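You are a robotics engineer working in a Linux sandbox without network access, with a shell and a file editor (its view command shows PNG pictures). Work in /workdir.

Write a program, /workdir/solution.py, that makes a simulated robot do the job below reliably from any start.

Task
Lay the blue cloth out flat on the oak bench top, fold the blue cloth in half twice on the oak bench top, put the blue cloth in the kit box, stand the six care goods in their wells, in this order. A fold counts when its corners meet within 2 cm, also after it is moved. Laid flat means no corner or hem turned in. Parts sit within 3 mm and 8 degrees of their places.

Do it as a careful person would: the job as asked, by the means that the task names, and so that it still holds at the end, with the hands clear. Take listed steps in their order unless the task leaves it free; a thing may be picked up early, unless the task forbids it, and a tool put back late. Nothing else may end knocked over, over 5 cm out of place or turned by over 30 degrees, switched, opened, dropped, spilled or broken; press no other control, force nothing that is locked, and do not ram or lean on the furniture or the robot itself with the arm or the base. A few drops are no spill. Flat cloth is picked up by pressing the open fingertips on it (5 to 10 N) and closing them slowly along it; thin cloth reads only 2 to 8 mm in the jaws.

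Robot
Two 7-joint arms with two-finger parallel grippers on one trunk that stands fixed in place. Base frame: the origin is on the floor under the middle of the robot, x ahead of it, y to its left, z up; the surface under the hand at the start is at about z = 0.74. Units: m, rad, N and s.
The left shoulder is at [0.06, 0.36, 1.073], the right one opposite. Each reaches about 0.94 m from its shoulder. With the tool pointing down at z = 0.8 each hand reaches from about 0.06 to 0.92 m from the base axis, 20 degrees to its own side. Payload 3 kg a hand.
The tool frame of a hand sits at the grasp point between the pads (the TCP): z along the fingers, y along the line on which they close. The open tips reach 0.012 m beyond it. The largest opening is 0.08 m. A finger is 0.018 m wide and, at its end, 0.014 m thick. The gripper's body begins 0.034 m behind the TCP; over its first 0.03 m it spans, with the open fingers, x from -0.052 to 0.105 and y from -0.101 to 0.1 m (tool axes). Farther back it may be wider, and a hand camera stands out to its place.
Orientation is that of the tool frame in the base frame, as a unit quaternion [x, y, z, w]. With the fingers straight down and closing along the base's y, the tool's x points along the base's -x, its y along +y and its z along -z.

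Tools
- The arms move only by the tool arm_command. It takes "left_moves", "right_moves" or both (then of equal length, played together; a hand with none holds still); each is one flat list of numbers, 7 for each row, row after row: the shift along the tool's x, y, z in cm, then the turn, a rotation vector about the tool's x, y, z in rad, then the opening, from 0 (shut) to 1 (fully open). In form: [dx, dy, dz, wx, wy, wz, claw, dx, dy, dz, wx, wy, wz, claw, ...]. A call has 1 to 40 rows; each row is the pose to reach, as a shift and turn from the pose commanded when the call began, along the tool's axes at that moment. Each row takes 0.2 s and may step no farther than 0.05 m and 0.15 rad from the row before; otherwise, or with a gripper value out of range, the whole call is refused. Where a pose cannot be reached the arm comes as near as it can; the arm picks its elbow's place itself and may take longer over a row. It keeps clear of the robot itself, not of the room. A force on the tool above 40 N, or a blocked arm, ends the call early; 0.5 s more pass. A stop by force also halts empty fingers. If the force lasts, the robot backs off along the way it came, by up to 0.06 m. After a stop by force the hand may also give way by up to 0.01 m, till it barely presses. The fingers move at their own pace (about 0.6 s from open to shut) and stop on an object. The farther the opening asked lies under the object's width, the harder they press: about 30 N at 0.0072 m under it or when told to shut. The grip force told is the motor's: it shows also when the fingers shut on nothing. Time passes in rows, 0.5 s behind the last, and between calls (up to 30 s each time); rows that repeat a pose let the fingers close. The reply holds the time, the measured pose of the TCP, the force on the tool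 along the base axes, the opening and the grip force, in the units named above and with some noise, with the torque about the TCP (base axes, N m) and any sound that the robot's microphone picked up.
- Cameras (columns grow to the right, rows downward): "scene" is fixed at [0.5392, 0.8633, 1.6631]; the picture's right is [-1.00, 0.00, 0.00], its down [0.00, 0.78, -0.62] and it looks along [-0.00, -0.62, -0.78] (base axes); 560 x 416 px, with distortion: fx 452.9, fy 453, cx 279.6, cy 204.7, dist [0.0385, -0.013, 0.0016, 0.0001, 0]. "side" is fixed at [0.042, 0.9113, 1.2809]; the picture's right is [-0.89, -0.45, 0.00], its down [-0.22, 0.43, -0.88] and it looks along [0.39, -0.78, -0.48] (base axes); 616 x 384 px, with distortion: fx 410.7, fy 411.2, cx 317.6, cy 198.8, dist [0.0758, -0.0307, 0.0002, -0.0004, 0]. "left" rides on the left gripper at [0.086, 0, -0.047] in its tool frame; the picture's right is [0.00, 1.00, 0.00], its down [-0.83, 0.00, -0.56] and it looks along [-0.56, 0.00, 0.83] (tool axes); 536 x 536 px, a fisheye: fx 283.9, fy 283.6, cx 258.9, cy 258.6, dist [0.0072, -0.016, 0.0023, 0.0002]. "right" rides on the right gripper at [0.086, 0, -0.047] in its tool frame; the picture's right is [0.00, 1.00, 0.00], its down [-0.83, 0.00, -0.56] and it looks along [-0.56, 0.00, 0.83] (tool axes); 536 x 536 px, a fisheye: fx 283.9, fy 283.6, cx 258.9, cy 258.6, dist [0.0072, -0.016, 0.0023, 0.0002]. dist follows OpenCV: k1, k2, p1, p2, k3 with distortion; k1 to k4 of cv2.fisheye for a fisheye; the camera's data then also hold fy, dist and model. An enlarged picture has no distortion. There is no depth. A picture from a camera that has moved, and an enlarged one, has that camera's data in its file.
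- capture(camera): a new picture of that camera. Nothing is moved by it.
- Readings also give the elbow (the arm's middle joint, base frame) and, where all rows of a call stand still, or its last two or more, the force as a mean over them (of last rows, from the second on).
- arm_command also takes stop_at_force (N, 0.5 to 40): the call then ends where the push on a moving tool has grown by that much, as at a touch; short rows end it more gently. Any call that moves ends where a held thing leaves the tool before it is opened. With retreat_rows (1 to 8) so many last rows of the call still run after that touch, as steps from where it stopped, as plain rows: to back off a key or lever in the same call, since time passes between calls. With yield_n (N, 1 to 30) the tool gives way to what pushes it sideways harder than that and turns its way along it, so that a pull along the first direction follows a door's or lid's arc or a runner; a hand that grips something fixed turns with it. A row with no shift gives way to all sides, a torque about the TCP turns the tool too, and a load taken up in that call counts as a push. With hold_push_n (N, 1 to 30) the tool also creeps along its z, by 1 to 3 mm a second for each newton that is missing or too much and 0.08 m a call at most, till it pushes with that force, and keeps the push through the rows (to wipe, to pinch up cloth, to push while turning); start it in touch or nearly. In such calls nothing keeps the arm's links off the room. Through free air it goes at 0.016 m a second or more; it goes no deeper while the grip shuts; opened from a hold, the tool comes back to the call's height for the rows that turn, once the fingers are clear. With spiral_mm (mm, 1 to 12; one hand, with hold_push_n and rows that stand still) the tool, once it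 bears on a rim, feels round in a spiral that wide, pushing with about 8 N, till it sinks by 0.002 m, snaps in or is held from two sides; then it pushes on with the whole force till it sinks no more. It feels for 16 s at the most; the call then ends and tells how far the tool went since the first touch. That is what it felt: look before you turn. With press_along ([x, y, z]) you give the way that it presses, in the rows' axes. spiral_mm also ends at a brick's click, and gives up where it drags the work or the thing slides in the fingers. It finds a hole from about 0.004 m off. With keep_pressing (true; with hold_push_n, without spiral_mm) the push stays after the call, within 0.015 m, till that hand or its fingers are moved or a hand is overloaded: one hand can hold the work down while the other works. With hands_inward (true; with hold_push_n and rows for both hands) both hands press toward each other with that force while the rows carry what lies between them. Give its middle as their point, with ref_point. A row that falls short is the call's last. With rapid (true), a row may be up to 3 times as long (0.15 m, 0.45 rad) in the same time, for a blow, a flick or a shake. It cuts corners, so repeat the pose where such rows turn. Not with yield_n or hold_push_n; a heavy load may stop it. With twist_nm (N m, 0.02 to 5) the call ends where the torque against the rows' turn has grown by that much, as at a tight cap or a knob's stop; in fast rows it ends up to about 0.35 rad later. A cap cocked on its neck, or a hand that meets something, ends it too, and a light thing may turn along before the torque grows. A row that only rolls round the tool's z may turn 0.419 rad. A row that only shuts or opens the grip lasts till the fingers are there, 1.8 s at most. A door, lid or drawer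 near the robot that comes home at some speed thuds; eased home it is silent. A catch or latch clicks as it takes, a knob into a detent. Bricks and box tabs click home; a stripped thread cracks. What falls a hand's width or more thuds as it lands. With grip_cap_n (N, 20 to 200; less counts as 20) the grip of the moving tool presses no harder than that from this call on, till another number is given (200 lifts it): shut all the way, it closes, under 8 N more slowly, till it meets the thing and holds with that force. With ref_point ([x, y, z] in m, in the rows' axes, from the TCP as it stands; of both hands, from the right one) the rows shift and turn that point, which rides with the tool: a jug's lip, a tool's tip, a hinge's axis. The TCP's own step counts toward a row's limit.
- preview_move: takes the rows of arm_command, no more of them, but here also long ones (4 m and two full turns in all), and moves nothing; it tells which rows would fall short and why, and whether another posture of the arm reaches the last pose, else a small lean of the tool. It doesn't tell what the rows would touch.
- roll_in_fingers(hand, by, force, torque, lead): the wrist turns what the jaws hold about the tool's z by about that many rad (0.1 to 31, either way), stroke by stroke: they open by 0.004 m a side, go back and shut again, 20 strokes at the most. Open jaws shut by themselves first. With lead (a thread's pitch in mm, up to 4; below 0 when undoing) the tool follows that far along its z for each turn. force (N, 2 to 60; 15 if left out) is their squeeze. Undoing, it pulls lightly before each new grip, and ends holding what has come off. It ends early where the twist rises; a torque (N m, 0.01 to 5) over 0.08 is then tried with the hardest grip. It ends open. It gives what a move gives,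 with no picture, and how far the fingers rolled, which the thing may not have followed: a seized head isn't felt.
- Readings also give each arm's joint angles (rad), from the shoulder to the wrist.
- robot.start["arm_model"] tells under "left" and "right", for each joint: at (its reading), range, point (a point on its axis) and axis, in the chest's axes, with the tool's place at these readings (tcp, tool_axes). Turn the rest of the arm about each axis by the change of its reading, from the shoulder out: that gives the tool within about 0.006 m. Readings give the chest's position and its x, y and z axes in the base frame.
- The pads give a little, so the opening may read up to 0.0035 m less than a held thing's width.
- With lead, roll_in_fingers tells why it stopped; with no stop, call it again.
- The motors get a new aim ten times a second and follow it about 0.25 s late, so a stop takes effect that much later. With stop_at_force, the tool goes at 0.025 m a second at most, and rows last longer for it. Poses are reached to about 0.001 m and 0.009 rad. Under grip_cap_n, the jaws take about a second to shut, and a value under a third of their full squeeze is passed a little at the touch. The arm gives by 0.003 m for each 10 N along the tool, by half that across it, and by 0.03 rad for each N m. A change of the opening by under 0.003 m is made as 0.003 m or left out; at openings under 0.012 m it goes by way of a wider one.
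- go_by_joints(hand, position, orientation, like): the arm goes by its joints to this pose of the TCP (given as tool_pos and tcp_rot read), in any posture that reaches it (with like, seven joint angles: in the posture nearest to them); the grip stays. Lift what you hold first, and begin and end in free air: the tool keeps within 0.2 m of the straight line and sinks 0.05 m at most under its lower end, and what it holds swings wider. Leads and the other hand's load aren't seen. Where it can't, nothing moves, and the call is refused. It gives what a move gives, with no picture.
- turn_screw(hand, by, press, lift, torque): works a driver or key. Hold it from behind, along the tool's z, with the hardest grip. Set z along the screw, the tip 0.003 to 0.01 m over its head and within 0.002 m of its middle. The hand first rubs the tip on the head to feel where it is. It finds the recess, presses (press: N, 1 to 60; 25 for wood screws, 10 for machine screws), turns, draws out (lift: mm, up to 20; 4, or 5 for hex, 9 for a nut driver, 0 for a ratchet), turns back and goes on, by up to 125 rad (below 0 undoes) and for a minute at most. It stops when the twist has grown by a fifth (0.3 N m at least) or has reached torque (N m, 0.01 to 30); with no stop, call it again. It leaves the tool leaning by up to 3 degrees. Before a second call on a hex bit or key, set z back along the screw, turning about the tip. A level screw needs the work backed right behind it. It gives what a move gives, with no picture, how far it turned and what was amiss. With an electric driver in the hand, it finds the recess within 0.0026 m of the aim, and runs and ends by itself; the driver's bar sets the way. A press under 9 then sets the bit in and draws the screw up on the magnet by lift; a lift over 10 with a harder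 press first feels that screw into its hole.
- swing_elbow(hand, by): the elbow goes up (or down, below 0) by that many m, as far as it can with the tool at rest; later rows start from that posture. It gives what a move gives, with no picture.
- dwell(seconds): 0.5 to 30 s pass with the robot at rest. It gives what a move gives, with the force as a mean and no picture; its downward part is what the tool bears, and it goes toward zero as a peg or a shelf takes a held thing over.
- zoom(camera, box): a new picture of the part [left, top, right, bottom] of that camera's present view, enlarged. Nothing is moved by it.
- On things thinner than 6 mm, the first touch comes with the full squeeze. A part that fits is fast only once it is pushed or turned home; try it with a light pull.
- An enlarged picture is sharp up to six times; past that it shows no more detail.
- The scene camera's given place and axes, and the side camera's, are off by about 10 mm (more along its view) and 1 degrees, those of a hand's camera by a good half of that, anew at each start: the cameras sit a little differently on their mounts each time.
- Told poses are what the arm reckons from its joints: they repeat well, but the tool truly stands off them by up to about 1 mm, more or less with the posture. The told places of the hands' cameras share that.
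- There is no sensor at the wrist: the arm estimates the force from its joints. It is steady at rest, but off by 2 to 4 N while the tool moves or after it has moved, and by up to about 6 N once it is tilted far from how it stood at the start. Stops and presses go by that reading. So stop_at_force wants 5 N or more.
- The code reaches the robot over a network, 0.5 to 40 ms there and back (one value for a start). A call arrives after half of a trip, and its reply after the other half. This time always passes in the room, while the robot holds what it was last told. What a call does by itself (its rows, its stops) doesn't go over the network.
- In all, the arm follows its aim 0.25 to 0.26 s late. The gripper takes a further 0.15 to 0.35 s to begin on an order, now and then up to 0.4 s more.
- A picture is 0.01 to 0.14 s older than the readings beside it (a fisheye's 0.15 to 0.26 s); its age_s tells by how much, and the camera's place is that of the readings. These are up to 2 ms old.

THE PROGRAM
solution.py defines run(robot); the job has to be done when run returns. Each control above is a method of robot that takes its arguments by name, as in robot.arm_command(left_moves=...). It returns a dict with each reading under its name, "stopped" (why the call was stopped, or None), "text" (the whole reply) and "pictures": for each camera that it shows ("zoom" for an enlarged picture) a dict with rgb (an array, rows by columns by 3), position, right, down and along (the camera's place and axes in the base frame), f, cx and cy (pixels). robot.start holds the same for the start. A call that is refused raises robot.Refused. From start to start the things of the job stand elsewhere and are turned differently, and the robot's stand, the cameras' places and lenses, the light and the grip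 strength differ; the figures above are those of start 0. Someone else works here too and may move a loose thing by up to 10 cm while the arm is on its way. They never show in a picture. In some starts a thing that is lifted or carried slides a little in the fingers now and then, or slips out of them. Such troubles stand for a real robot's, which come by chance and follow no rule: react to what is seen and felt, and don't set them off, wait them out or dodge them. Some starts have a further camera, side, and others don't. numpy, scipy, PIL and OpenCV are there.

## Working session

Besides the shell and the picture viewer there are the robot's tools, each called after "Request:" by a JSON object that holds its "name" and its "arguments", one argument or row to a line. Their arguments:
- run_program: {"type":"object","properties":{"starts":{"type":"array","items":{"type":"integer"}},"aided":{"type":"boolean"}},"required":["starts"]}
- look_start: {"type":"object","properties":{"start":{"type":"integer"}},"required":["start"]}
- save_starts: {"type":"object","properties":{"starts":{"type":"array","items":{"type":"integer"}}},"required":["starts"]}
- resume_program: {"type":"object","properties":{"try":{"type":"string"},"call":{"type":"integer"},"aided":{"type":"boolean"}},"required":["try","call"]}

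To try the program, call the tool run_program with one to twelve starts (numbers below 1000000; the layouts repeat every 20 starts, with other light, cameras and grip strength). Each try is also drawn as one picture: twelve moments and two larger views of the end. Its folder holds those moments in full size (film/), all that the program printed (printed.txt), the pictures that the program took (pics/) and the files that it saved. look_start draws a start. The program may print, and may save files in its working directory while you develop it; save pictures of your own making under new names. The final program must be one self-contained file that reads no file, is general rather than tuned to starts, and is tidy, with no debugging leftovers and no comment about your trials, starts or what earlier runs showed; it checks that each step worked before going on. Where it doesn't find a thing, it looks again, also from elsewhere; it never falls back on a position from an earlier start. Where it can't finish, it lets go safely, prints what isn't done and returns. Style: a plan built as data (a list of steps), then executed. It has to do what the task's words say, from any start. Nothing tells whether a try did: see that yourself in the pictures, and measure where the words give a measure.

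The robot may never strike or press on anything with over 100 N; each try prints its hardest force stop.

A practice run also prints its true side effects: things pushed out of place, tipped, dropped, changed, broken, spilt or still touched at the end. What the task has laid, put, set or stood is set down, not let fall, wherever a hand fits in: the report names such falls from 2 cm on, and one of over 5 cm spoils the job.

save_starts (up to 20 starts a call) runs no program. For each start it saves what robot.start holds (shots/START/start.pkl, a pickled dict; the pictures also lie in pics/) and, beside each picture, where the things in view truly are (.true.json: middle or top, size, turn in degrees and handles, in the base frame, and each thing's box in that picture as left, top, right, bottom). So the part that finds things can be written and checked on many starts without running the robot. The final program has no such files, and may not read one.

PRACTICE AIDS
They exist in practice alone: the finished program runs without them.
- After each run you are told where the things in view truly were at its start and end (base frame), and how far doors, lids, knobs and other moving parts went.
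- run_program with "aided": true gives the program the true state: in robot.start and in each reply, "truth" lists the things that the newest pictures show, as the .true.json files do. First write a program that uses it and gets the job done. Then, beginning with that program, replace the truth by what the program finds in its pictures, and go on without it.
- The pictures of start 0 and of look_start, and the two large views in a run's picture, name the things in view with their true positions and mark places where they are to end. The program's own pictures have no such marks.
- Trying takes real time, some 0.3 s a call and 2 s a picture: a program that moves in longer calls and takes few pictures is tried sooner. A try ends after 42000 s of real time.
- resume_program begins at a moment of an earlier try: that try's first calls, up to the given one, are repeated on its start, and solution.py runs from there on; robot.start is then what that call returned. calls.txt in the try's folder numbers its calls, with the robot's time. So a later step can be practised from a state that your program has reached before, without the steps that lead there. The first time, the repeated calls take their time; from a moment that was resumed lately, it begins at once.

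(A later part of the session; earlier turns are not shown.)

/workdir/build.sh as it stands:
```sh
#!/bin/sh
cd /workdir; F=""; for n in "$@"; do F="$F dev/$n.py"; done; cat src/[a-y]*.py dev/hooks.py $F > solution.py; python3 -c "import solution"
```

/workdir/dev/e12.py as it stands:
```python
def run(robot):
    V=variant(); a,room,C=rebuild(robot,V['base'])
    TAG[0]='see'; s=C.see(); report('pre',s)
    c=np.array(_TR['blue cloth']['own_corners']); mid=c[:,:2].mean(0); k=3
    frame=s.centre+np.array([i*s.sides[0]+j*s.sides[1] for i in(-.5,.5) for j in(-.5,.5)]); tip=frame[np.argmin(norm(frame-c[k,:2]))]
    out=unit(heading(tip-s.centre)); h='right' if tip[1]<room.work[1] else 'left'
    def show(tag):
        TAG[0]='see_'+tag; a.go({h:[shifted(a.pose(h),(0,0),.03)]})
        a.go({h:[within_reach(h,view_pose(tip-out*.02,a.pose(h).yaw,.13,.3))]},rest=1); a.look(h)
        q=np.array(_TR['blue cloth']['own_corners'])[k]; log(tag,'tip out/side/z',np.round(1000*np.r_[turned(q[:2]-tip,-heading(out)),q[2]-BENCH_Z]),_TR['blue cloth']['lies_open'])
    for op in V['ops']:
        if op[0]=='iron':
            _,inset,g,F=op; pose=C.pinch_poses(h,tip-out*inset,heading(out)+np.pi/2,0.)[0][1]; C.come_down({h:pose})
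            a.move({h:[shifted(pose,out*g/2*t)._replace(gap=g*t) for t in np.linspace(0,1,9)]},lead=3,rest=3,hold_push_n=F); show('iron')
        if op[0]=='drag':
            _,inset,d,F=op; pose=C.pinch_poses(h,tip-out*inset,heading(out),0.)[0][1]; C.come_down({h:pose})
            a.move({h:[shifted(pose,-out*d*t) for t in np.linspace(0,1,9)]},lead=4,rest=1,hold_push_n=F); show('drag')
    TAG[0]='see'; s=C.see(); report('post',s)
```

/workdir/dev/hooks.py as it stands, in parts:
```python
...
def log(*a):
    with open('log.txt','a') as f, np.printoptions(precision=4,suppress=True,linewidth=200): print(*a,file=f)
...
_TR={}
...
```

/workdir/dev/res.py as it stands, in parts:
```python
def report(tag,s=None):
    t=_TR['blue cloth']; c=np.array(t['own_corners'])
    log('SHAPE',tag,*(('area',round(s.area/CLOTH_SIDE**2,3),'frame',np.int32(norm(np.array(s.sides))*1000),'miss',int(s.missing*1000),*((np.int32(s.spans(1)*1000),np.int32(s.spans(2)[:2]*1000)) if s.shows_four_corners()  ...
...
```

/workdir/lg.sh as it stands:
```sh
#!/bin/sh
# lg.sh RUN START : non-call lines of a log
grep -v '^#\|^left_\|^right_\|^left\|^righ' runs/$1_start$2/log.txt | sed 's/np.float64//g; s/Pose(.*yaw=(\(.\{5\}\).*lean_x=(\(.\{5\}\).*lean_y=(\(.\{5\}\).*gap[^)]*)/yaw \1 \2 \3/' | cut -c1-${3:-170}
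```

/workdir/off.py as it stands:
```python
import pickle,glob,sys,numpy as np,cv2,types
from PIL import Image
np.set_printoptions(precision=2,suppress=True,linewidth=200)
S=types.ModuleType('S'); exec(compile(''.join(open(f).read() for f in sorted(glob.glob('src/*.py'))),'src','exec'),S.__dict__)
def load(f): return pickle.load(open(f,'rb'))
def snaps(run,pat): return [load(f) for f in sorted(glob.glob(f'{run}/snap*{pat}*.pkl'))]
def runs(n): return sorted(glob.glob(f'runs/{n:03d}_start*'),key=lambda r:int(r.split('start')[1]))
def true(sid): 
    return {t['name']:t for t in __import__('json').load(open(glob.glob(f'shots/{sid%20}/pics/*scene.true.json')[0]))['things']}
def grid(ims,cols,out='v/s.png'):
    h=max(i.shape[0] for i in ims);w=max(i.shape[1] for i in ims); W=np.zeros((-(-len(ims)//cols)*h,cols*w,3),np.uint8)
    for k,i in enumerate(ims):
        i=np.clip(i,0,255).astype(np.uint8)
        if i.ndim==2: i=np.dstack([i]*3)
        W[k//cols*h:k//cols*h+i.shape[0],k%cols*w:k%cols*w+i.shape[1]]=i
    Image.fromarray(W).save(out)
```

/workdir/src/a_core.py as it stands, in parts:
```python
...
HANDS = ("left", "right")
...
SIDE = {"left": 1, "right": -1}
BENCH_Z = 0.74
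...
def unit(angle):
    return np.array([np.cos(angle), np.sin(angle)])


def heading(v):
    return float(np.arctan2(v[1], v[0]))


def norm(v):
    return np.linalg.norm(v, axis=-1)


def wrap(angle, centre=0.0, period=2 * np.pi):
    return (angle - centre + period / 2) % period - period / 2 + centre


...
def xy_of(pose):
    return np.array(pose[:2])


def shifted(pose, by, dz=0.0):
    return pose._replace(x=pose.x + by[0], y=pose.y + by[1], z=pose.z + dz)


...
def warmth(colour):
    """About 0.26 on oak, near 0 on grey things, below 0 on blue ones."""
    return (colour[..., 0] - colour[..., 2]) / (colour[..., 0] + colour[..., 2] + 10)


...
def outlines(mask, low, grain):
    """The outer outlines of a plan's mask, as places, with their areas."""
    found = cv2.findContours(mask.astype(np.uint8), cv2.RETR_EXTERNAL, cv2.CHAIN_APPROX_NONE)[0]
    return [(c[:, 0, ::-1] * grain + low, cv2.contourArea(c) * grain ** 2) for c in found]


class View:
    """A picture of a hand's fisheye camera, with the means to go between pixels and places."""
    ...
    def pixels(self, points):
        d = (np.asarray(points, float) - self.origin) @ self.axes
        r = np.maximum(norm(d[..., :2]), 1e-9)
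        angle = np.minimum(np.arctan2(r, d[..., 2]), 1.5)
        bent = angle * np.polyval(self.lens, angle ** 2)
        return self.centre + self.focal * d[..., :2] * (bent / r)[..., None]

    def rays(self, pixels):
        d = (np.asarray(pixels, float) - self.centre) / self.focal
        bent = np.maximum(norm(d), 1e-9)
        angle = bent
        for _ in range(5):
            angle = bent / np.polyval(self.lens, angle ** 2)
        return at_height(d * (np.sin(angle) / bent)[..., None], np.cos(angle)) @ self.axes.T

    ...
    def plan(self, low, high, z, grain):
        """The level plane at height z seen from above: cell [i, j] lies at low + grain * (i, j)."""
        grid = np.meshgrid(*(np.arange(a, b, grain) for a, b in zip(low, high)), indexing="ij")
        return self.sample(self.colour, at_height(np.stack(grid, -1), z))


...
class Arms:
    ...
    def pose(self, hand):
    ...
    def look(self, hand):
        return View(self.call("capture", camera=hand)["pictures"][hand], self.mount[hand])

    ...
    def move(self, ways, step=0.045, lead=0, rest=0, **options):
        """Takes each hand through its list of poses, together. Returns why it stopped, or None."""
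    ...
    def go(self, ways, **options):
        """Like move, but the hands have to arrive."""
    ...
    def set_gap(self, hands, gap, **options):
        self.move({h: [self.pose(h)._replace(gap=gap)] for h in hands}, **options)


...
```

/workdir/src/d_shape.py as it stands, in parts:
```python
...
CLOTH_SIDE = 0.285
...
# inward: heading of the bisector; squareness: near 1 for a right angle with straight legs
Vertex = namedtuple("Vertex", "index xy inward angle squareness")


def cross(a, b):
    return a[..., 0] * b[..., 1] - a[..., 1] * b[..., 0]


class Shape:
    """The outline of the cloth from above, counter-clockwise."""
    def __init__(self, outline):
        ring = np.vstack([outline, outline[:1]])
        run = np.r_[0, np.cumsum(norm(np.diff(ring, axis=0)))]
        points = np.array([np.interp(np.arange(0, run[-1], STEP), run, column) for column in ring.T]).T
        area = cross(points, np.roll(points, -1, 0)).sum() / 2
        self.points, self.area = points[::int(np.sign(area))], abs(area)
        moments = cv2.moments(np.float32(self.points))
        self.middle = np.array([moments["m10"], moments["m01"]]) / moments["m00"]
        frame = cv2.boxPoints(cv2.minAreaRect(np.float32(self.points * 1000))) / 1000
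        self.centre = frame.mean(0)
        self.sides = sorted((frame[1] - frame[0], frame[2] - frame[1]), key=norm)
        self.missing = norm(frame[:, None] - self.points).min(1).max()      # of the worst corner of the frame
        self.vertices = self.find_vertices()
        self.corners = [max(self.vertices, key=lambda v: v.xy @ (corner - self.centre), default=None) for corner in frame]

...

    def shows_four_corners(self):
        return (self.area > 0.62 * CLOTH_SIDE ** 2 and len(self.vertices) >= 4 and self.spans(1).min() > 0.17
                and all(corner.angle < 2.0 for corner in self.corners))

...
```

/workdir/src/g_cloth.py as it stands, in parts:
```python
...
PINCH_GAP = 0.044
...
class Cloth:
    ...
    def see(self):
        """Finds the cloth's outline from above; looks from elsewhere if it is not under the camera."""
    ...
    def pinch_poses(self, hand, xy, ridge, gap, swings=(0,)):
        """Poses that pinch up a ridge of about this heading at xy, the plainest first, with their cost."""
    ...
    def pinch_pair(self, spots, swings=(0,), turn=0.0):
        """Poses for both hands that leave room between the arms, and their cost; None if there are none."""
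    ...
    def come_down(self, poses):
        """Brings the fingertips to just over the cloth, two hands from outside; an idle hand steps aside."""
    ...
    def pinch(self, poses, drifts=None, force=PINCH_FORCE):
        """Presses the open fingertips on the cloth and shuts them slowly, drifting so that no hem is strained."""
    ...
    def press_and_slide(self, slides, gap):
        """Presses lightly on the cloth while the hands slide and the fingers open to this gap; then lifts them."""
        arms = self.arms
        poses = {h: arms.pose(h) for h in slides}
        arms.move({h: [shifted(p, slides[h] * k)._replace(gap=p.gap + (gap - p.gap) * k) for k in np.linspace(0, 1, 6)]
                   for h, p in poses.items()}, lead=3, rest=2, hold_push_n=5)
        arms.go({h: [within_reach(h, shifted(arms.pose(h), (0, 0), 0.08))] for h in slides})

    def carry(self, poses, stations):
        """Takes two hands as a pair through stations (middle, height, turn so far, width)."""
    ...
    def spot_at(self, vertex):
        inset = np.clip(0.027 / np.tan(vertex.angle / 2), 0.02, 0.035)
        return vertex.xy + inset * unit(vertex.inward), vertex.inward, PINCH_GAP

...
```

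View /workdir/v/s.png

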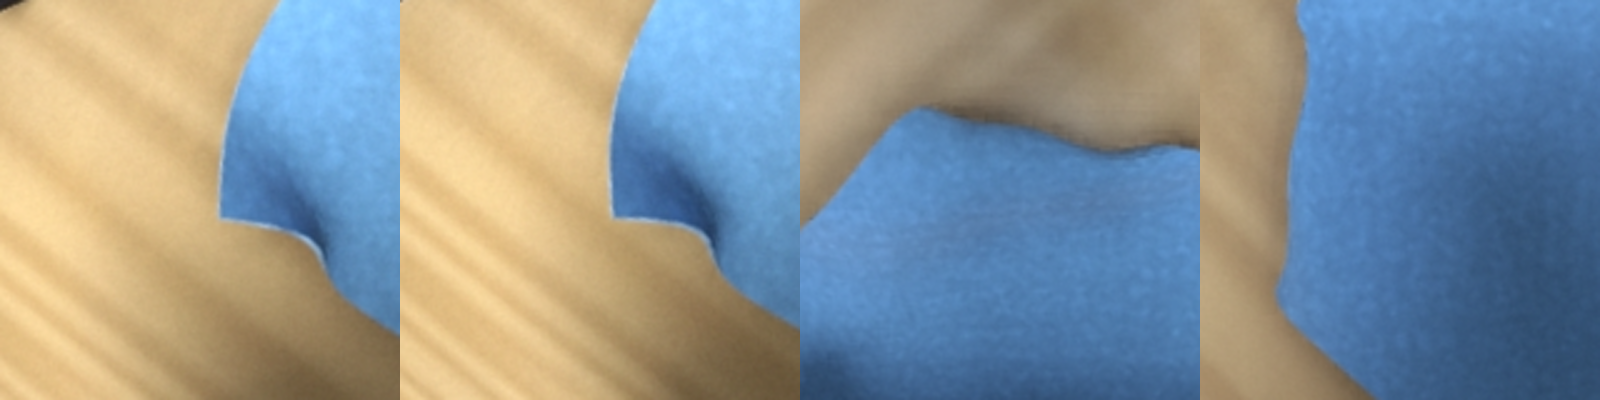

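```bash
cd /workdir && python3 - <<'EOF'
s=open('dev/e12.py').read()
s=s.replace("""    TAG[0]='see'; s=C.see(); report('post',s)""","""        if op[0]=='stamp':
            _,i0,i1,F=op; pose=C.pinch_poses(h,tip-out*i0,heading(out)+np.pi/2,0.)[0][1]; C.come_down({h:pose})
            end=shifted(pose,out*(i0-i1),-.002); a.go({h:[shifted(pose,(0,0),-.002),end]},step=.008)
            a.move({h:[end]},rest=5,hold_push_n=F); show('stamp')
        if op[0]=='lay':
            _,kw=op; vs=sorted(s.corners,key=lambda v:v.xy[0]); vs=sorted(vs[:2] if kw.pop('near',1) else vs[2:],key=lambda v:-v.xy[1])
            lay2(C,s,C.pinch_pair([C.spot_at(v) for v in vs],(0,-.4,.4))[1],**kw)
            TAG[0]='see'; s=C.see(); report('lay',s)
            c=np.array(_TR['blue cloth']['own_corners']); log('z',c[:,2])
            frame=s.centre+np.array([i*s.sides[0]+j*s.sides[1] for i in(-.5,.5) for j in(-.5,.5)]); tip=frame[np.argmin(norm(frame-c[k,:2]))]
            out=unit(heading(tip-s.centre)); h='right' if tip[1]<room.work[1] else 'left'
    TAG[0]='see'; s=C.see(); report('post',s)
def lay2(self,shape,poses,shake=0,flip=0):
        arms, work = self.arms, self.room.work
        across = xy_of(poses["left"]) - xy_of(poses["right"])
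        turn = wrap(np.pi / 2 - heading(across))
        forward = np.sign(cross(across, shape.middle - xy_of(poses["right"])))*(-1 if flip else 1)
        give = {h: PINCH_GAP / 2 * abs(cross(unit(p.yaw), across)) / norm(across) for h, p in poses.items()}
        self.pinch(poses, {h: -SIDE[h] * give[h] * across / norm(across) * (norm(across) > 0.2) for h in HANDS})
        left, right = (xy_of(arms.pose(h)) for h in HANDS)
        middle, width = (left + right) / 2, norm(left - right)
        end = work + [forward * (CLOTH_SIDE / 2 - 0.03), 0]
        start, top = end - [forward * 0.33, -0.02], BENCH_Z + 0.31
        arms.go(self.carry(poses, [(middle + (start - middle) * k ** 2, 0.84 + (top - 0.84) * k ** 0.5, turn * k, width) for k in np.linspace(0.1, 1, 5)]))
        arms.move(self.carry(poses, [(start, top, turn, 0.35)]), step=0.005, stop_at_force=6)
        width = norm(xy_of(arms.pose("left")) - xy_of(arms.pose("right")))
        TAG[0]='hang'; arms.look('right')
        if shake:
            arms.move(self.carry(poses,[(start+[forward*shake*k,0],top+.02,turn,width-.01) for k in (0,1,0,1,0,1,0,1,0)]),step=.149,rest=6,rapid=True); arms.look('right')
        arms.go(self.carry(poses, [(start + (end - start) * k, BENCH_Z + z, turn, width)
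                                   for k, z in ((0,.29),(0.35, 0.235), (0.92, 0.035), (1, 0.03 if flip else .018))]), step=0.035)
        if flip:
            arms.set_gap(HANDS,.04); arms.go({h:[shifted(arms.pose(h),(forward*.03,0),.08)] for h in HANDS})
        else: self.press_and_slide({h: np.array([forward * 0.015, SIDE[h] * give[h]]) for h in HANDS}, PINCH_GAP)
""")
open('dev/e12.py','w').write(s)
EOF
./build.sh res fold e12; cat > queue.txt <<'EOF'
base='011_start13',ops=[('stamp',.05,.016,6)]
base='011_start0',ops=[('lay',dict(shake=.14))]
base='011_start0',ops=[('lay',dict(flip=1)),('stamp',.06,.016,6)]
EOF
```

```text
(no output)
```

Request:
{"name": "resume_program", "arguments": {
  "try": "011_start13",
  "call": 83,
  "aided": true
}}

```text
start 13: the program ran to its end; ended at 170 s after 13 calls; force stops 0; side effects: none; picture: runs/034_start13/film.png
truly, at the start (base frame, m): blue cloth middle [0.685, 0.319, 0.758], its own corners [[0.607, 0.379, 0.76], [0.66, 0.32, 0.741], [0.645, 0.234, 0.742], [0.757, 0.397, 0.742]], 29% lying open; oak bench top top [0.79, -0.04, 0.74], turned -90.0 degrees; kit box top [0.7, -0.218, 0.744], turned -90.0 degrees; teal wash bottle middle [0.534, -0.465, 0.775], turned 65.0 degrees; yellow wax stick middle [0.46, -0.355, 0.768], turned 57.0 degrees; pink polish jar middle [0.53, -0.217, 0.761], turned 150.0 degrees; red dusting brush middle [0.492, -0.405, 0.768], turned -17.0 degrees; green silk reel middle [0.546, -0.378, 0.763], turned -158.0 degrees; purple pearl vial middle [0.55, -0.116, 0.765], turned -31.0 degrees; navy kit box middle [0.7, -0.27, 0.753], turned -90.0 degrees
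truly, at the end (base frame, m): blue cloth middle [0.621, 0.096, 0.742], its own corners [[0.761, 0.236, 0.748], [0.48, 0.231, 0.749], [0.482, -0.045, 0.749], [0.758, -0.039, 0.749]], 96% lying open; oak bench top top [0.79, -0.04, 0.74], turned -90.0 degrees; kit box top [0.7, -0.218, 0.744], turned -90.0 degrees; teal wash bottle middle [0.534, -0.465, 0.775], turned 65.0 degrees; yellow wax stick middle [0.46, -0.355, 0.768], turned 57.0 degrees; pink polish jar middle [0.53, -0.217, 0.761], turned 150.0 degrees; red dusting brush middle [0.492, -0.405, 0.768], turned -17.0 degrees; green silk reel middle [0.546, -0.378, 0.763], turned -158.0 degrees; purple pearl vial middle [0.649, -0.49, 0.765], turned -48.0 degrees
```

Request:
{"name": "resume_program", "arguments": {
  "try": "011_start0",
  "call": 102,
  "aided": true
}}

```text
start 0: the program ran to its end; ended at 221 s after 21 calls; force stops 0; side effects: none; picture: runs/035_start0/film.png
truly, at the start (base frame, m): blue cloth middle [0.616, 0.327, 0.76], its own corners [[0.531, 0.369, 0.746], [0.606, 0.312, 0.741], [0.586, 0.267, 0.743], [0.659, 0.414, 0.741]], 24% lying open; oak bench top top [0.69, -0.04, 0.74], turned -90.0 degrees; kit box top [0.6, -0.218, 0.744], turned -90.0 degrees; teal wash bottle middle [0.465, -0.134, 0.775], turned -50.0 degrees; yellow wax stick middle [0.522, -0.01, 0.768], turned 143.0 degrees; pink polish jar middle [0.406, -0.254, 0.761], turned -122.0 degrees; red dusting brush middle [0.379, -0.425, 0.768], turned 6.0 degrees; green silk reel middle [0.481, -0.507, 0.763], turned 149.0 degrees; purple pearl vial middle [0.374, -0.196, 0.765], turned 101.0 degrees; navy kit box middle [0.6, -0.27, 0.753], turned -90.0 degrees; purple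 seed bead jar middle [0.975, 0.28, 0.782], turned -81.0 degrees
truly, at the end (base frame, m): blue cloth middle [0.522, 0.085, 0.743], its own corners [[0.65, 0.233, 0.755], [0.385, 0.216, 0.747], [0.383, -0.065, 0.747], [0.642, -0.029, 0.741]], 94% lying open; oak bench top top [0.69, -0.04, 0.74], turned -90.0 degrees; kit box top [0.6, -0.218, 0.744], turned -90.0 degrees; teal wash bottle middle [0.768, -0.371, 0.775], turned -79.0 degrees; yellow wax stick middle [0.607, -0.491, 0.768], turned 92.0 degrees; pink polish jar middle [0.406, -0.254, 0.761], turned -122.0 degrees; red dusting brush middle [0.379, -0.425, 0.768], turned 6.0 degrees; green silk reel middle [0.481, -0.507, 0.763], turned 149.0 degrees; purple pearl vial middle [0.374, -0.196, 0.765], turned 101.0 degrees
```

Request:
{"name": "resume_program", "arguments": {
  "try": "011_start0",
  "call": 102,
  "aided": true
}}

```text
start 0: the program ran to its end; ended at 223 s after 26 calls; force stops 0; side effects: none; picture: runs/036_start0/film.png
truly, at the start (base frame, m): blue cloth middle [0.616, 0.327, 0.76], its own corners [[0.531, 0.369, 0.746], [0.606, 0.312, 0.741], [0.586, 0.267, 0.743], [0.659, 0.414, 0.741]], 24% lying open; oak bench top top [0.69, -0.04, 0.74], turned -90.0 degrees; kit box top [0.6, -0.218, 0.744], turned -90.0 degrees; teal wash bottle middle [0.465, -0.134, 0.775], turned -50.0 degrees; yellow wax stick middle [0.522, -0.01, 0.768], turned 143.0 degrees; pink polish jar middle [0.406, -0.254, 0.761], turned -122.0 degrees; red dusting brush middle [0.379, -0.425, 0.768], turned 6.0 degrees; green silk reel middle [0.481, -0.507, 0.763], turned 149.0 degrees; purple pearl vial middle [0.374, -0.196, 0.765], turned 101.0 degrees; navy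 kit box middle [0.6, -0.27, 0.753], turned -90.0 degrees; purple seed bead jar middle [0.975, 0.28, 0.782], turned -81.0 degrees
truly, at the end (base frame, m): blue cloth middle [0.566, 0.087, 0.746], its own corners [[0.43, 0.23, 0.741], [0.617, 0.2, 0.765], [0.635, -0.063, 0.774], [0.459, -0.045, 0.756]], 73% lying open; oak bench top top [0.69, -0.04, 0.74], turned -90.0 degrees; kit box top [0.6, -0.218, 0.744], turned -90.0 degrees; teal wash bottle middle [0.768, -0.371, 0.775], turned -79.0 degrees; yellow wax stick middle [0.607, -0.491, 0.768], turned 92.0 degrees; pink polish jar middle [0.406, -0.254, 0.761], turned -122.0 degrees; red dusting brush middle [0.379, -0.425, 0.768], turned 6.0 degrees; green silk reel middle [0.481, -0.507, 0.763], turned 149.0 degrees; purple pearl vial middle [0.374, -0.196, 0.765], turned 101.0 degrees
```

```bash
cd /workdir && ./lg.sh 034 13 220; ./lg.sh 035 0 220; ./lg.sh 036 0 220; ls runs/03[456]_start*/ | grep 'snap\|runs' | tr '\n' ' '
```

```text
VARIANT base='011_start13',ops=[('stamp',.05,.016,6)]
SHAPE pre area 0.944 frame [283 285] miss 15 | open 0.96 top 0.757 [281 276 266 267 395 374] [[143, 138], [-138, 133], [-136, -143], [130, -129]]
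stamp tip out/side/z [-8.  1.  9.] 0.96
SHAPE post area 0.948 frame [283 284] miss 5 [278 276 276 283] [391 395] | open 0.96 top 0.751 [281 276 276 275 395 387] [[141, 140], [-140, 135], [-138, -141], [138, -135]]
VARIANT base='011_start0',ops=[('lay',dict(shake=.14))]
SHAPE pre area 0.963 frame [287 290] miss 30 | open 0.96 top 0.758 [273 279 259 245 399 344] [[141, 137], [-132, 125], [-132, -154], [123, -107]]
pinched {'left': 0.002, 'right': 0.0022}
SHAPE lay area 0.946 frame [287 289] miss 21 | open 0.94 top 0.757 [265 281 261 262 400 355] [[135, 144], [-130, 127], [-132, -154], [127, -118]]
z [0.755 0.747 0.747 0.741]
SHAPE post area 0.948 frame [288 289] miss 21 | open 0.94 top 0.757 [265 281 261 262 400 355] [[135, 144], [-130, 127], [-132, -154], [127, -118]]
VARIANT base='011_start0',ops=[('lay',dict(flip=1)),('stamp',.06,.016,6)]
SHAPE pre area 0.963 frame [287 290] miss 30 | open 0.96 top 0.758 [273 279 259 245 399 344] [[141, 137], [-132, 125], [-132, -154], [123, -107]]
pinched {'left': 0.002, 'right': 0.0022}
SHAPE lay area 0.731 frame [238 308] miss 38 | open 0.73 top 0.774 [190 263 176 275 359 289] [[-105, 149], [82, 119], [100, -144], [-75, -124]]
z [0.741 0.765 0.774 0.757]
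stamp tip out/side/z [-41.   3.  16.] 0.73
SHAPE post area 0.735 frame [235 313] miss 38 | open 0.73 top 0.774 [190 263 177 276 359 291] [[-105, 150], [82, 120], [100, -144], [-76, -126]]
runs/034_start13/: snap001_see_right.pkl snap002_see_left.pkl snap003_see_stamp_right.pkl snap004_see_right.pkl snap005_see_left.pkl runs/035_start0/: snap001_see_right.pkl snap002_see_left.pkl snap003_hang_right.pkl snap004_hang_right.pkl snap005_see_right.pkl snap006_see_left.pkl snap007_see_right.pkl snap008_see_left.pkl runs/036_start0/: snap001_see_right.pkl snap002_see_left.pkl snap003_hang_right.pkl snap004_see_right.pkl snap005_see_left.pkl snap006_see_stamp_right.pkl snap007_see_right.pkl snap008_see_left.pkl 
```

```bash
cd /workdir; python3 t14.py 5 320 034/13:4 035/0:3,4,5 036/0:4
```

```text
(no output)
```

View /workdir/v/s.png

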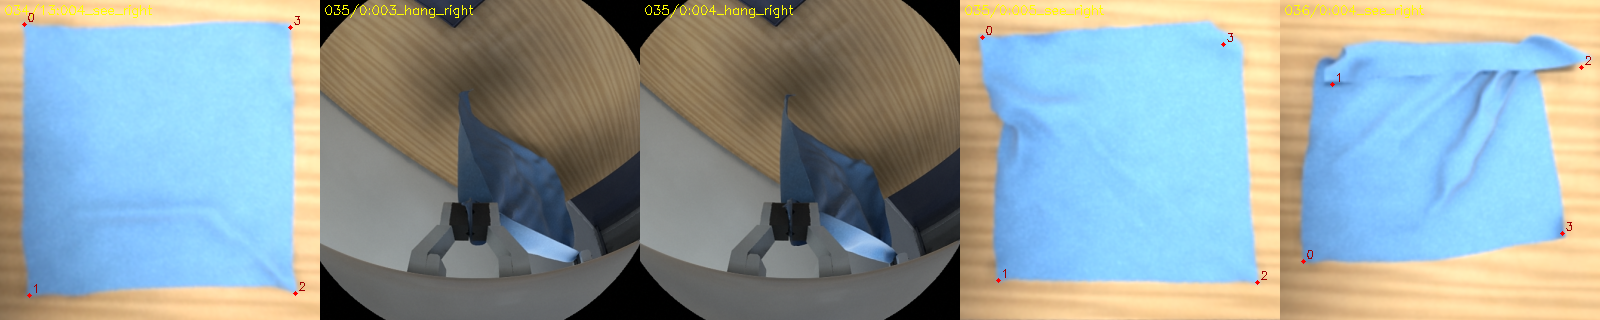

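```bash
cd /workdir && cat dev/goods_test.py; for r in runs/011_start{6,9,10,14}; do grep CYCLE $r/log.txt | awk '{print $2,$4}' | sort | uniq -c | tr '\n' ';'; grep ROCK $r/log.txt | tr '\n' ';' | cut -c1-300; echo; done; grep -n '' runs/011_start3/log.txt | sed -n 22,46p | cut -c1-230; ls runs/011_start3 | grep snap | tr '\n' ' '
```

```text
def goods_test(a,room):
    G=Goods(a,room)
    def attempt(g,f):
        for k in range(3):
            try:
                TAG[0]=g.name.split()[0]
                if not G.holds(g):
                    log('missing',room.overview([x for x in GOODS if x not in room.seated]))
                    G.pick(g)
                f(g); return
            except Trouble as e:
                log('TROUBLE',e); a.look('right')
                try:
                    if G.holds(g): G.set_aside(g)
                    else: a.move({'right':[a.pose('right')._replace(z=CLEAR_Z)]})
                except Trouble as e: log('TROUBLE2',e)
    for g in GOODS: attempt(g,G.seat)
    TAG[0]='end'; room.overview([])
    for g in GOODS: t=_TR[g.name]; log('END',g.name,t['centre'],t.get('tilt'),room.wells[g])


      6 0.034 free;      3 0.041 STUCK;      4 0.041 free;      6 0.0555 free;ROCK 0.06 12 True 3;ROCK 0.12 12 True 2;ROCK 0.12 20 False 0;ROCK 0.06 12 True 2;ROCK 0.12 12 False 0;ROCK 0.06 12 True 1;ROCK 0.12 12 True 0;ROCK 0.12 20 True 1;ROCK 0.18 25 True 1;ROCK 0.25 25 True 2;


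22:#21 snap13 right aside ([[0.463, 0.354, 0.749], [0.539, 0.319, 0.743], [0.6, 0.264, 0.757], [0.611, 0.438, 0.741]], 0.25, 0.796)
23:#22  n=3  real=72 clk=32.0 R=[0.5744, 0.1165, 0.8799, 0.8226, -0.0026, 0.001] F=[0.2, 0.3, -2.4] o=0.0539 g=0.2
24:#23 snap14 right aside ([[0.463, 0.354, 0.749], [0.539, 0.319, 0.743], [0.6, 0.264, 0.757], [0.611, 0.438, 0.741]], 0.25, 0.796)
25:aim pink polish jar aslant [-0.5  -1.75] hue [2. 2.] true [-0.7969 -2.504 ] [0.8256 0.     0.    ] free 0.049000000000000044 score 0.5361131429672241
26:#24  n=4  real=75 clk=33.4 R=[0.5171, 0.0554, 0.8064, 0.8271, 0.0018, 0.0008] F=[-1.5, 1.1, -1.4] o=0.0539 g=0.1
27:#25 snap15 right aside ([[0.463, 0.354, 0.749], [0.539, 0.319, 0.743], [0.6, 0.264, 0.757], [0.611, 0.438, 0.741]], 0.25, 0.796)
28:#26  n=4  real=79 clk=34.8 R=[0.5172, 0.0555, 0.7807, 0.8271, 0.0, 0.0] F=[0.3, 0.6, -0.5] o=0.0539 g=0.0
29:#27  n=1  real=83 clk=36.4 R=[0.5172, 0.0555, 0.7808, 0.8271, 0.0, 0.0] F=[0.3, 0.6, -0.5] o=0.0365 g=26.3
30:#28  n=4  real=88 clk=37.8 R=[0.517, 0.0551, 0.8995, 0.8271, 0.0037, 0.0016] F=[1.0, 0.7, -1.8] o=0.0191 g=0.0 STOP stopped in row 4 (right hand): the held thing left the tool; the commanded pose is now the measured one
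31:TROUBLE stopped on the way: stopped in row 4 (right hand): the held thing left the tool; the commanded pose is now the measured one
32:#29  n=1  real=89 clk=38.5 R=[0.517, 0.0552, 0.8997, 0.8271, 0.0037, 0.0016] F=[0.3, 0.8, -1.3] o=0.0 g=20.0
33:#30  n=4  real=91 clk=39.9 R=[0.5162, 0.0551, 0.9003, 0.8271, -0.0045, 0.0002] F=[0.3, 1.9, -2.2] o=0.0543 g=0.1
34:#31 snap16 right aside ([[0.463, 0.354, 0.749], [0.539, 0.319, 0.743], [0.6, 0.264, 0.757], [0.611, 0.438, 0.741]], 0.25, 0.796)
35:#32  n=4  real=96 clk=41.4 R=[0.5222, 0.1077, 0.8999, 0.8754, 0.0018, 0.0008] F=[-1.3, 1.7, -1.2] o=0.0543 g=0.0
36:#33 snap17 right aside ([[0.463, 0.354, 0.749], [0.539, 0.319, 0.743], [0.6, 0.264, 0.757], [0.611, 0.438, 0.741]], 0.25, 0.796)
37:#34  n=3  real=100 clk=42.7 R=[0.5727, 0.1677, 0.8801, 0.8736, 0.0018, 0.0008] F=[-0.3, 2.6, -2.2] o=0.0543 g=0.0
38:#35 snap18 right aside ([[0.463, 0.354, 0.749], [0.539, 0.319, 0.743], [0.6, 0.264, 0.757], [0.611, 0.438, 0.741]], 0.25, 0.796)
39:aim pink polish jar aslant [-3.  -1.5] hue [1.75 1.5 ] true [ 1.1265 -3.2813] [0.8761 0.     0.    ] free 0.07500000000000007 score 0.2732578217983246
40:#36  n=4  real=106 clk=44.1 R=[0.5201, 0.1047, 0.8069, 0.8736, 0.0028, 0.0035] F=[-0.9, 1.8, -1.0] o=0.0543 g=0.1
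41:#37 snap19 right aside ([[0.463, 0.354, 0.749], [0.539, 0.319, 0.743], [0.6, 0.264, 0.757], [0.611, 0.438, 0.741]], 0.25, 0.796)
42:#38  n=4  real=110 clk=45.5 R=[0.5192, 0.1044, 0.7806, 0.8754, -0.0047, -0.0088] F=[-1.4, 0.3, -0.1] o=0.0543 g=0.0
43:#39  n=1  real=118 clk=47.8 R=[0.5212, 0.1058, 0.7903, 0.8736, -0.001, -0.0027] F=[0.7, 1.6, 2.8] o=0.0 g=21.1 STOP stopped in row 1 (right hand): the force on the tool passed its limit at 40 N (the readings are from after the 
44:TROUBLE the pink polish jar is not in the fingers
45:#40  n=3  real=122 clk=48.9 R=[0.5202, 0.1047, 0.8985, 0.8754, -0.0037, -0.0062] F=[-0.3, 2.1, -0.9] o=0.0 g=21.1
46:#41  n=16  real=131 clk=52.6 L=[0.5288, 0.1925, 1.0408, -1.5693, 0.0025, 0.4505] F=[-1.3, 0.1, 0.9] o=0.0801 g=0.0 R=[0.4493, -0.3193, 0.9807, 1.5765, -0.0014, 0.0042] F=[-1.7, 2.2, -2.2] o=0.0796 g=0.0
snap001_survey_left.pkl snap002_survey_right.pkl snap003_survey_left.pkl snap004_survey_right.pkl snap005_survey_left.pkl snap006_survey_right.pkl snap007_survey_left.pkl snap008_survey_right.pkl snap009_survey_right.pkl snap010_survey_right.pkl snap011_survey_right.pkl snap012_survey_right.pkl snap013_aside_right.pkl snap014_aside_right.pkl snap015_aside_right.pkl snap016_aside_right.pkl snap017_aside_right.pkl snap018_aside_right.pkl snap019_aside_right.pkl snap020_see0_left.pkl snap021_see0_right.pkl snap022_see1_right.pkl snap023_see1_left.pkl snap024_see2_right.pkl snap025_see2_left.pkl grep: runs/011_start6/log.txt: No such file or directory
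grep: runs/011_start6/log.txt: No such file or directory
grep: runs/011_start9/log.txt: No such file or directory
grep: runs/011_start9/log.txt: No such file or directory
grep: runs/011_start14/log.txt: No such file or directory
grep: runs/011_start14/log.txt: No such file or directory
```

```bash
cd /workdir && python3 - <<'EOF'
from off import *
ims=[]
def crop(f,name,half=45):
    d=load(f); t=[t for t in d['truth'] if t['name']==name]
    if not t: return None
    v=S.View(d['pic'],d['mount']); u=v.pixels(np.array(t[0]['centre'])).astype(int); dist=np.linalg.norm(v.origin-t[0]['centre']); h=int(284*.045/dist)
    p=np.pad(np.asarray(d['pic']['rgb']),((200,200),(200,200),(0,0)))[u[1]+200-h:u[1]+200+h,u[0]+200-h:u[0]+200+h]
    return cv2.resize(p,(260,260),interpolation=cv2.INTER_CUBIC),dist,t[0],v.rays(u)
for n in (13,14,16,17,18,19):
    r=crop(f'runs/011_start3/snap{n:03d}_aside_right.pkl','pink polish jar'); ims.append(r[0])
print(r[2])
fs=sorted(glob.glob('runs/007_start[0-3]/snap*right.pkl'))
best={}
for f in fs:
    for g in S.GOODS:
        r=crop(f,g.name)
        if r and r[2]['centre'][2]<.778 and .09<r[1]<.2 and -.7<r[3][2]<-.3:
            if g.name not in best or r[1]<best[g.name][1]: best[g.name]=r
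for g in S.GOODS:
    if g.name in best: ims.append(best[g.name][0]); print(best[g.name][2])
grid(ims,6)
EOF
```

```text
{'name': 'pink polish jar', 'centre': [0.521, 0.101, 0.759], 'size': [0.038, 0.038, 0.042], 'yaw': -6.0, 'tilt': 90, 'foot_top_z': [0.737, 0.781]}
{'name': 'red dusting brush', 'centre': [0.355, -0.404, 0.768], 'size': [0.014, 0.014, 0.057], 'yaw': 11.0, 'tilt': 0, 'foot_top_z': [0.74, 0.797]}
```

View /workdir/v/s.png

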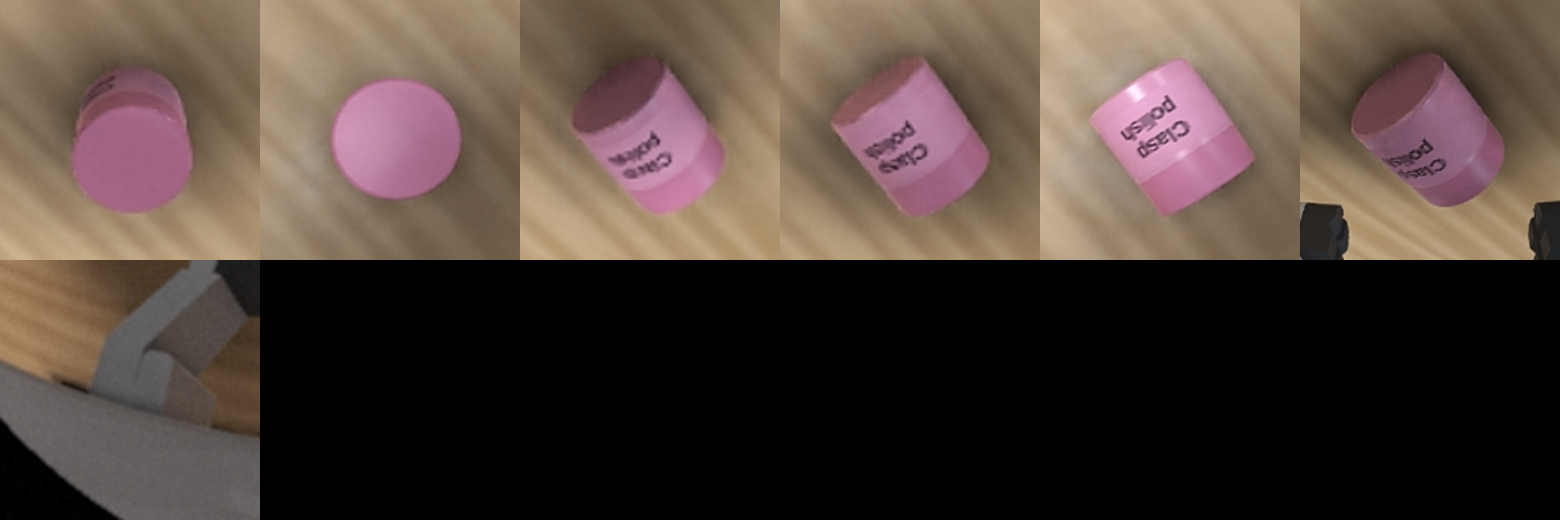

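```bash
cd /workdir && python3 - <<'EOF'
from off import *
ims=[]; best={}
fs=sorted(glob.glob('runs/007_start*/snap*right.pkl'))
print(len(fs))
for f in fs[::2]:
    d=load(f)
    if d['mount'] is None or not d['truth']: continue
    P=d['pic']
    for t in d['truth']:
        g=[g for g in S.GOODS if g.name==t['name']]
        if not g or t['centre'][2]>.74+g[0].height/2+.002: continue
        q=np.array(t['centre'])-P['position']; dist=np.linalg.norm(q); q/=dist
        if q@P['along']>.72 and -.72<q[2]<-.3 and q@P['down']<.2: best.setdefault(t['name'],[]).append((dist,f,t))
for k in (0,1):
  for g in S.GOODS:
    dist,f,t=sorted(best[g.name],key=lambda r:r[0])[k*2]; d=load(f); v=S.View(d['pic'],d['mount']); u=v.pixels(np.array(t['centre'])).astype(int); h=int(284*.042/dist)
    p=np.pad(np.asarray(d['pic']['rgb']),((200,200),(200,200),(0,0)))[u[1]+200-h:u[1]+200+h,u[0]+200-h:u[0]+200+h]
    ims.append(cv2.resize(p,(260,260),interpolation=cv2.INTER_CUBIC))
grid(ims,6)
EOF
```

```text
449Traceback (most recent call last):
  File "<stdin>", line 16, in <module>
IndexError: list index out of range
```

View /workdir/v/s.png

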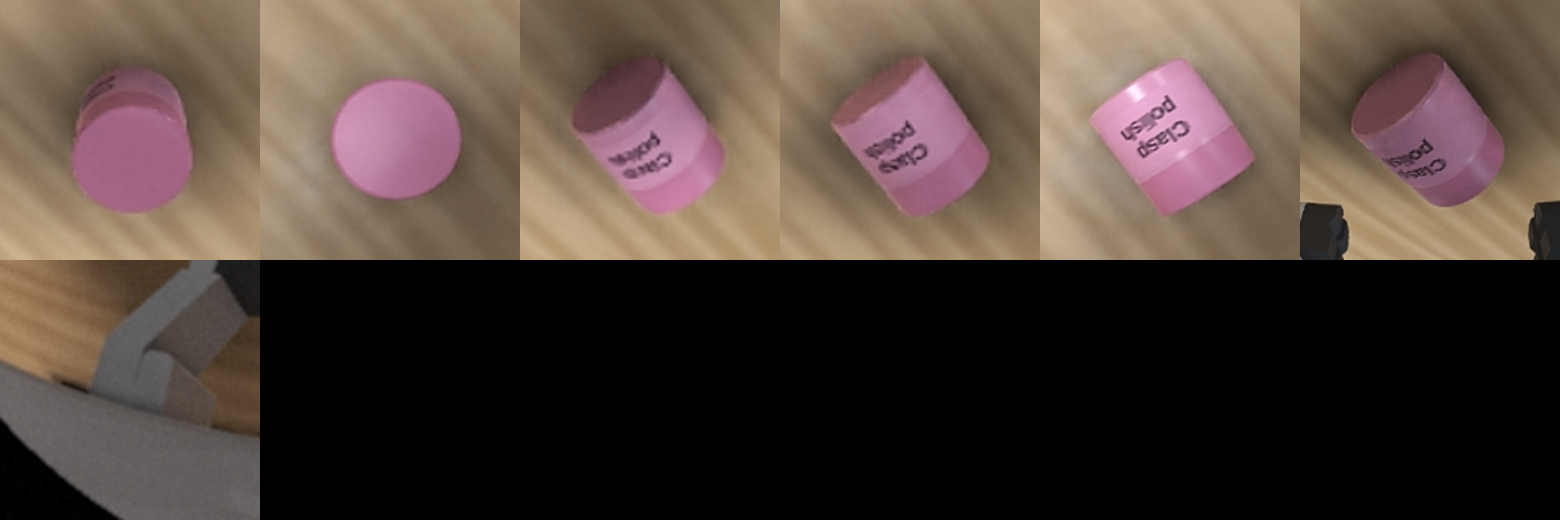

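```bash
cd /workdir && python3 - <<'EOF'
s=open('src/d_shape.py').read()
s=s.replace('''Vertex = namedtuple("Vertex", "index xy inward angle squareness")
''','''Vertex = namedtuple("Vertex", "index xy inward angle squareness")
# xy: where two hems would meet; short: how far before that the cloth ends
Tip = namedtuple("Tip", "xy outward short")
''')
s=s.replace('''        frame = cv2.boxPoints(cv2.minAreaRect(np.float32(self.points * 1000))) / 1000
''','''        self.frame = frame = cv2.boxPoints(cv2.minAreaRect(np.float32(self.points * 1000))) / 1000
''')
s=s.replace('''    def shows_four_corners(self):''','''    def is_nearly_square(self):
        return self.area > 0.84 * CLOTH_SIDE ** 2 and self.missing < 0.04 and norm(self.sides[1]) < CLOTH_SIDE + 0.03

    def tip_at(self, corner):
        """Extends the two hems near a corner of the frame until they meet."""
        outward = unit(heading(corner - self.centre))
        near = self.points[np.abs(norm(self.points - corner) - 0.075) < 0.03]
        hems = [near[side * cross(near - corner, outward) > 0] for side in (1, -1)]
        (p, u), (q, v) = ((hem.mean(0), np.linalg.svd(hem - hem.mean(0))[2][0]) for hem in hems)
        meet = p + u * cross(q - p, v) / cross(u, v)
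        return Tip(meet, outward, float(((meet - self.points) @ outward).min()))

    def tips(self):
        return [self.tip_at(corner) for corner in self.frame]

    def shows_four_corners(self):''')
open('src/d_shape.py','w').write(s)
EOF
./build.sh res; cat off.py; cat > t16.py <<'EOF'
from off import *
import re
rows=[]
for run in sorted(glob.glob('runs/0[01][0189]_start*')+glob.glob('runs/03[2-6]_start*')):
    for f in sorted(glob.glob(run+'/snap*see*_right.pkl')):
        d=load(f)
        if not d['cloth'] or d['cloth']['lies_open']<.84 or d['mount'] is None or d['pic']['position'][2]<1.08: continue
        v=S.View(d['pic'],d['mount']); c=np.array(d['cloth']['own_corners']); m=c.mean(0)[:2]
        if np.linalg.norm(v.origin[:2]-m)>.14: continue
        low=m-.19; plan=v.plan(low,m+.19,.742,.001); blue=((S.warmth(plan)<-.02)&(plan[...,1]>1.28*plan[...,0]+3)).astype(np.uint8)
        o,a=max(S.outlines(cv2.morphologyEx(blue,cv2.MORPH_OPEN,np.ones((3,3))),low,.001),key=lambda f:f[1]); s=S.Shape(o)
        if not s.is_nearly_square(): continue
        for t in s.tips():
            q=c[np.argmin(S.norm(c[:,:2]-t.xy))]; rows.append((t.short*1000,(t.xy-q[:2])@t.outward*1000,(q[2]-.74)*1000,f))
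rows.sort()
print(len(rows))
for lo,hi in zip([-99,0,2,4,5,6,7,8,10,12,15,20,25],[0,2,4,5,6,7,8,10,12,15,20,25,99]):
    print(lo,hi,' '.join(f'{r[1]:.0f}/{r[2]:.0f}' for r in rows if lo<=r[0]<hi))
EOF
python3 t16.py
```

```text
import pickle,glob,sys,numpy as np,cv2,types
from PIL import Image
np.set_printoptions(precision=2,suppress=True,linewidth=200)
S=types.ModuleType('S'); exec(compile(''.join(open(f).read() for f in sorted(glob.glob('src/*.py'))),'src','exec'),S.__dict__)
def load(f): return pickle.load(open(f,'rb'))
def snaps(run,pat): return [load(f) for f in sorted(glob.glob(f'{run}/snap*{pat}*.pkl'))]
def runs(n): return sorted(glob.glob(f'runs/{n:03d}_start*'),key=lambda r:int(r.split('start')[1]))
def true(sid): 
    return {t['name']:t for t in __import__('json').load(open(glob.glob(f'shots/{sid%20}/pics/*scene.true.json')[0]))['things']}
def grid(ims,cols,out='v/s.png'):
    h=max(i.shape[0] for i in ims);w=max(i.shape[1] for i in ims); W=np.zeros((-(-len(ims)//cols)*h,cols*w,3),np.uint8)
    for k,i in enumerate(ims):
        i=np.clip(i,0,255).astype(np.uint8)
        if i.ndim==2: i=np.dstack([i]*3)
        W[k//cols*h:k//cols*h+i.shape[0],k%cols*w:k%cols*w+i.shape[1]]=i
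    Image.fromarray(W).save(out)
144
-99 0 -43/16 -21/17 -7/30 -16/12 -17/8 -15/8 -16/10 -7/1 -13/3 -13/9 -10/9 -10/9 -10/13 -12/1 -10/2 -10/9 -11/9 -10/9 -6/9 -10/6 -12/2 -0/18 -10/9 -12/1 -4/10 -10/4 -7/8 -0/18 -0/18 -6/8 -12/1 -7/8 -8/7 0/19 1/18 -7/8 1/16 -6/8 1/19 -1/14 -2/16 0/14 -6/1 -2/13 -6/1 1/16 -11/3 1/12 -6/6 -6/5 -6/5 -5/2 -2/15 -2/4 -5/5 -4/1 -8/1 2/17 -4/1 -2/4
0 2 -3/7 -6/2 -6/5 -2/7 2/12 -2/2 -2/1 -2/4 -3/3 3/17 -7/1 2/12 2/12 -3/1 -1/7 -4/1 4/17 -1/7 2/12 -5/1 -6/1 -4/6 1/5 -2/1 4/14 4/15 -9/3 -3/1 -5/2 -3/10 -0/6
2 4 1/9 -1/3 -3/5 -2/1 3/12 -5/1 -4/1 -0/6 -1/1 -2/1 -1/7 3/13 1/5 -4/6 -2/5 1/6 1/6 -1/4 -2/5 -3/4 -2/1 -2/1 1/6
4 5 0/2 -1/3 -0/5 -0/1
5 6 0/6
6 7 8/15 8/15 10/17
7 8 13/19 1/1
8 10 3/1 6/9 7/9 16/19 7/9 4/1 7/9 8/9
10 12 20/1 15/21
12 15 20/1 20/1 21/1
15 20 30/1 31/1
20 25 43/1 43/1 43/1 43/1
25 99 47/1
```

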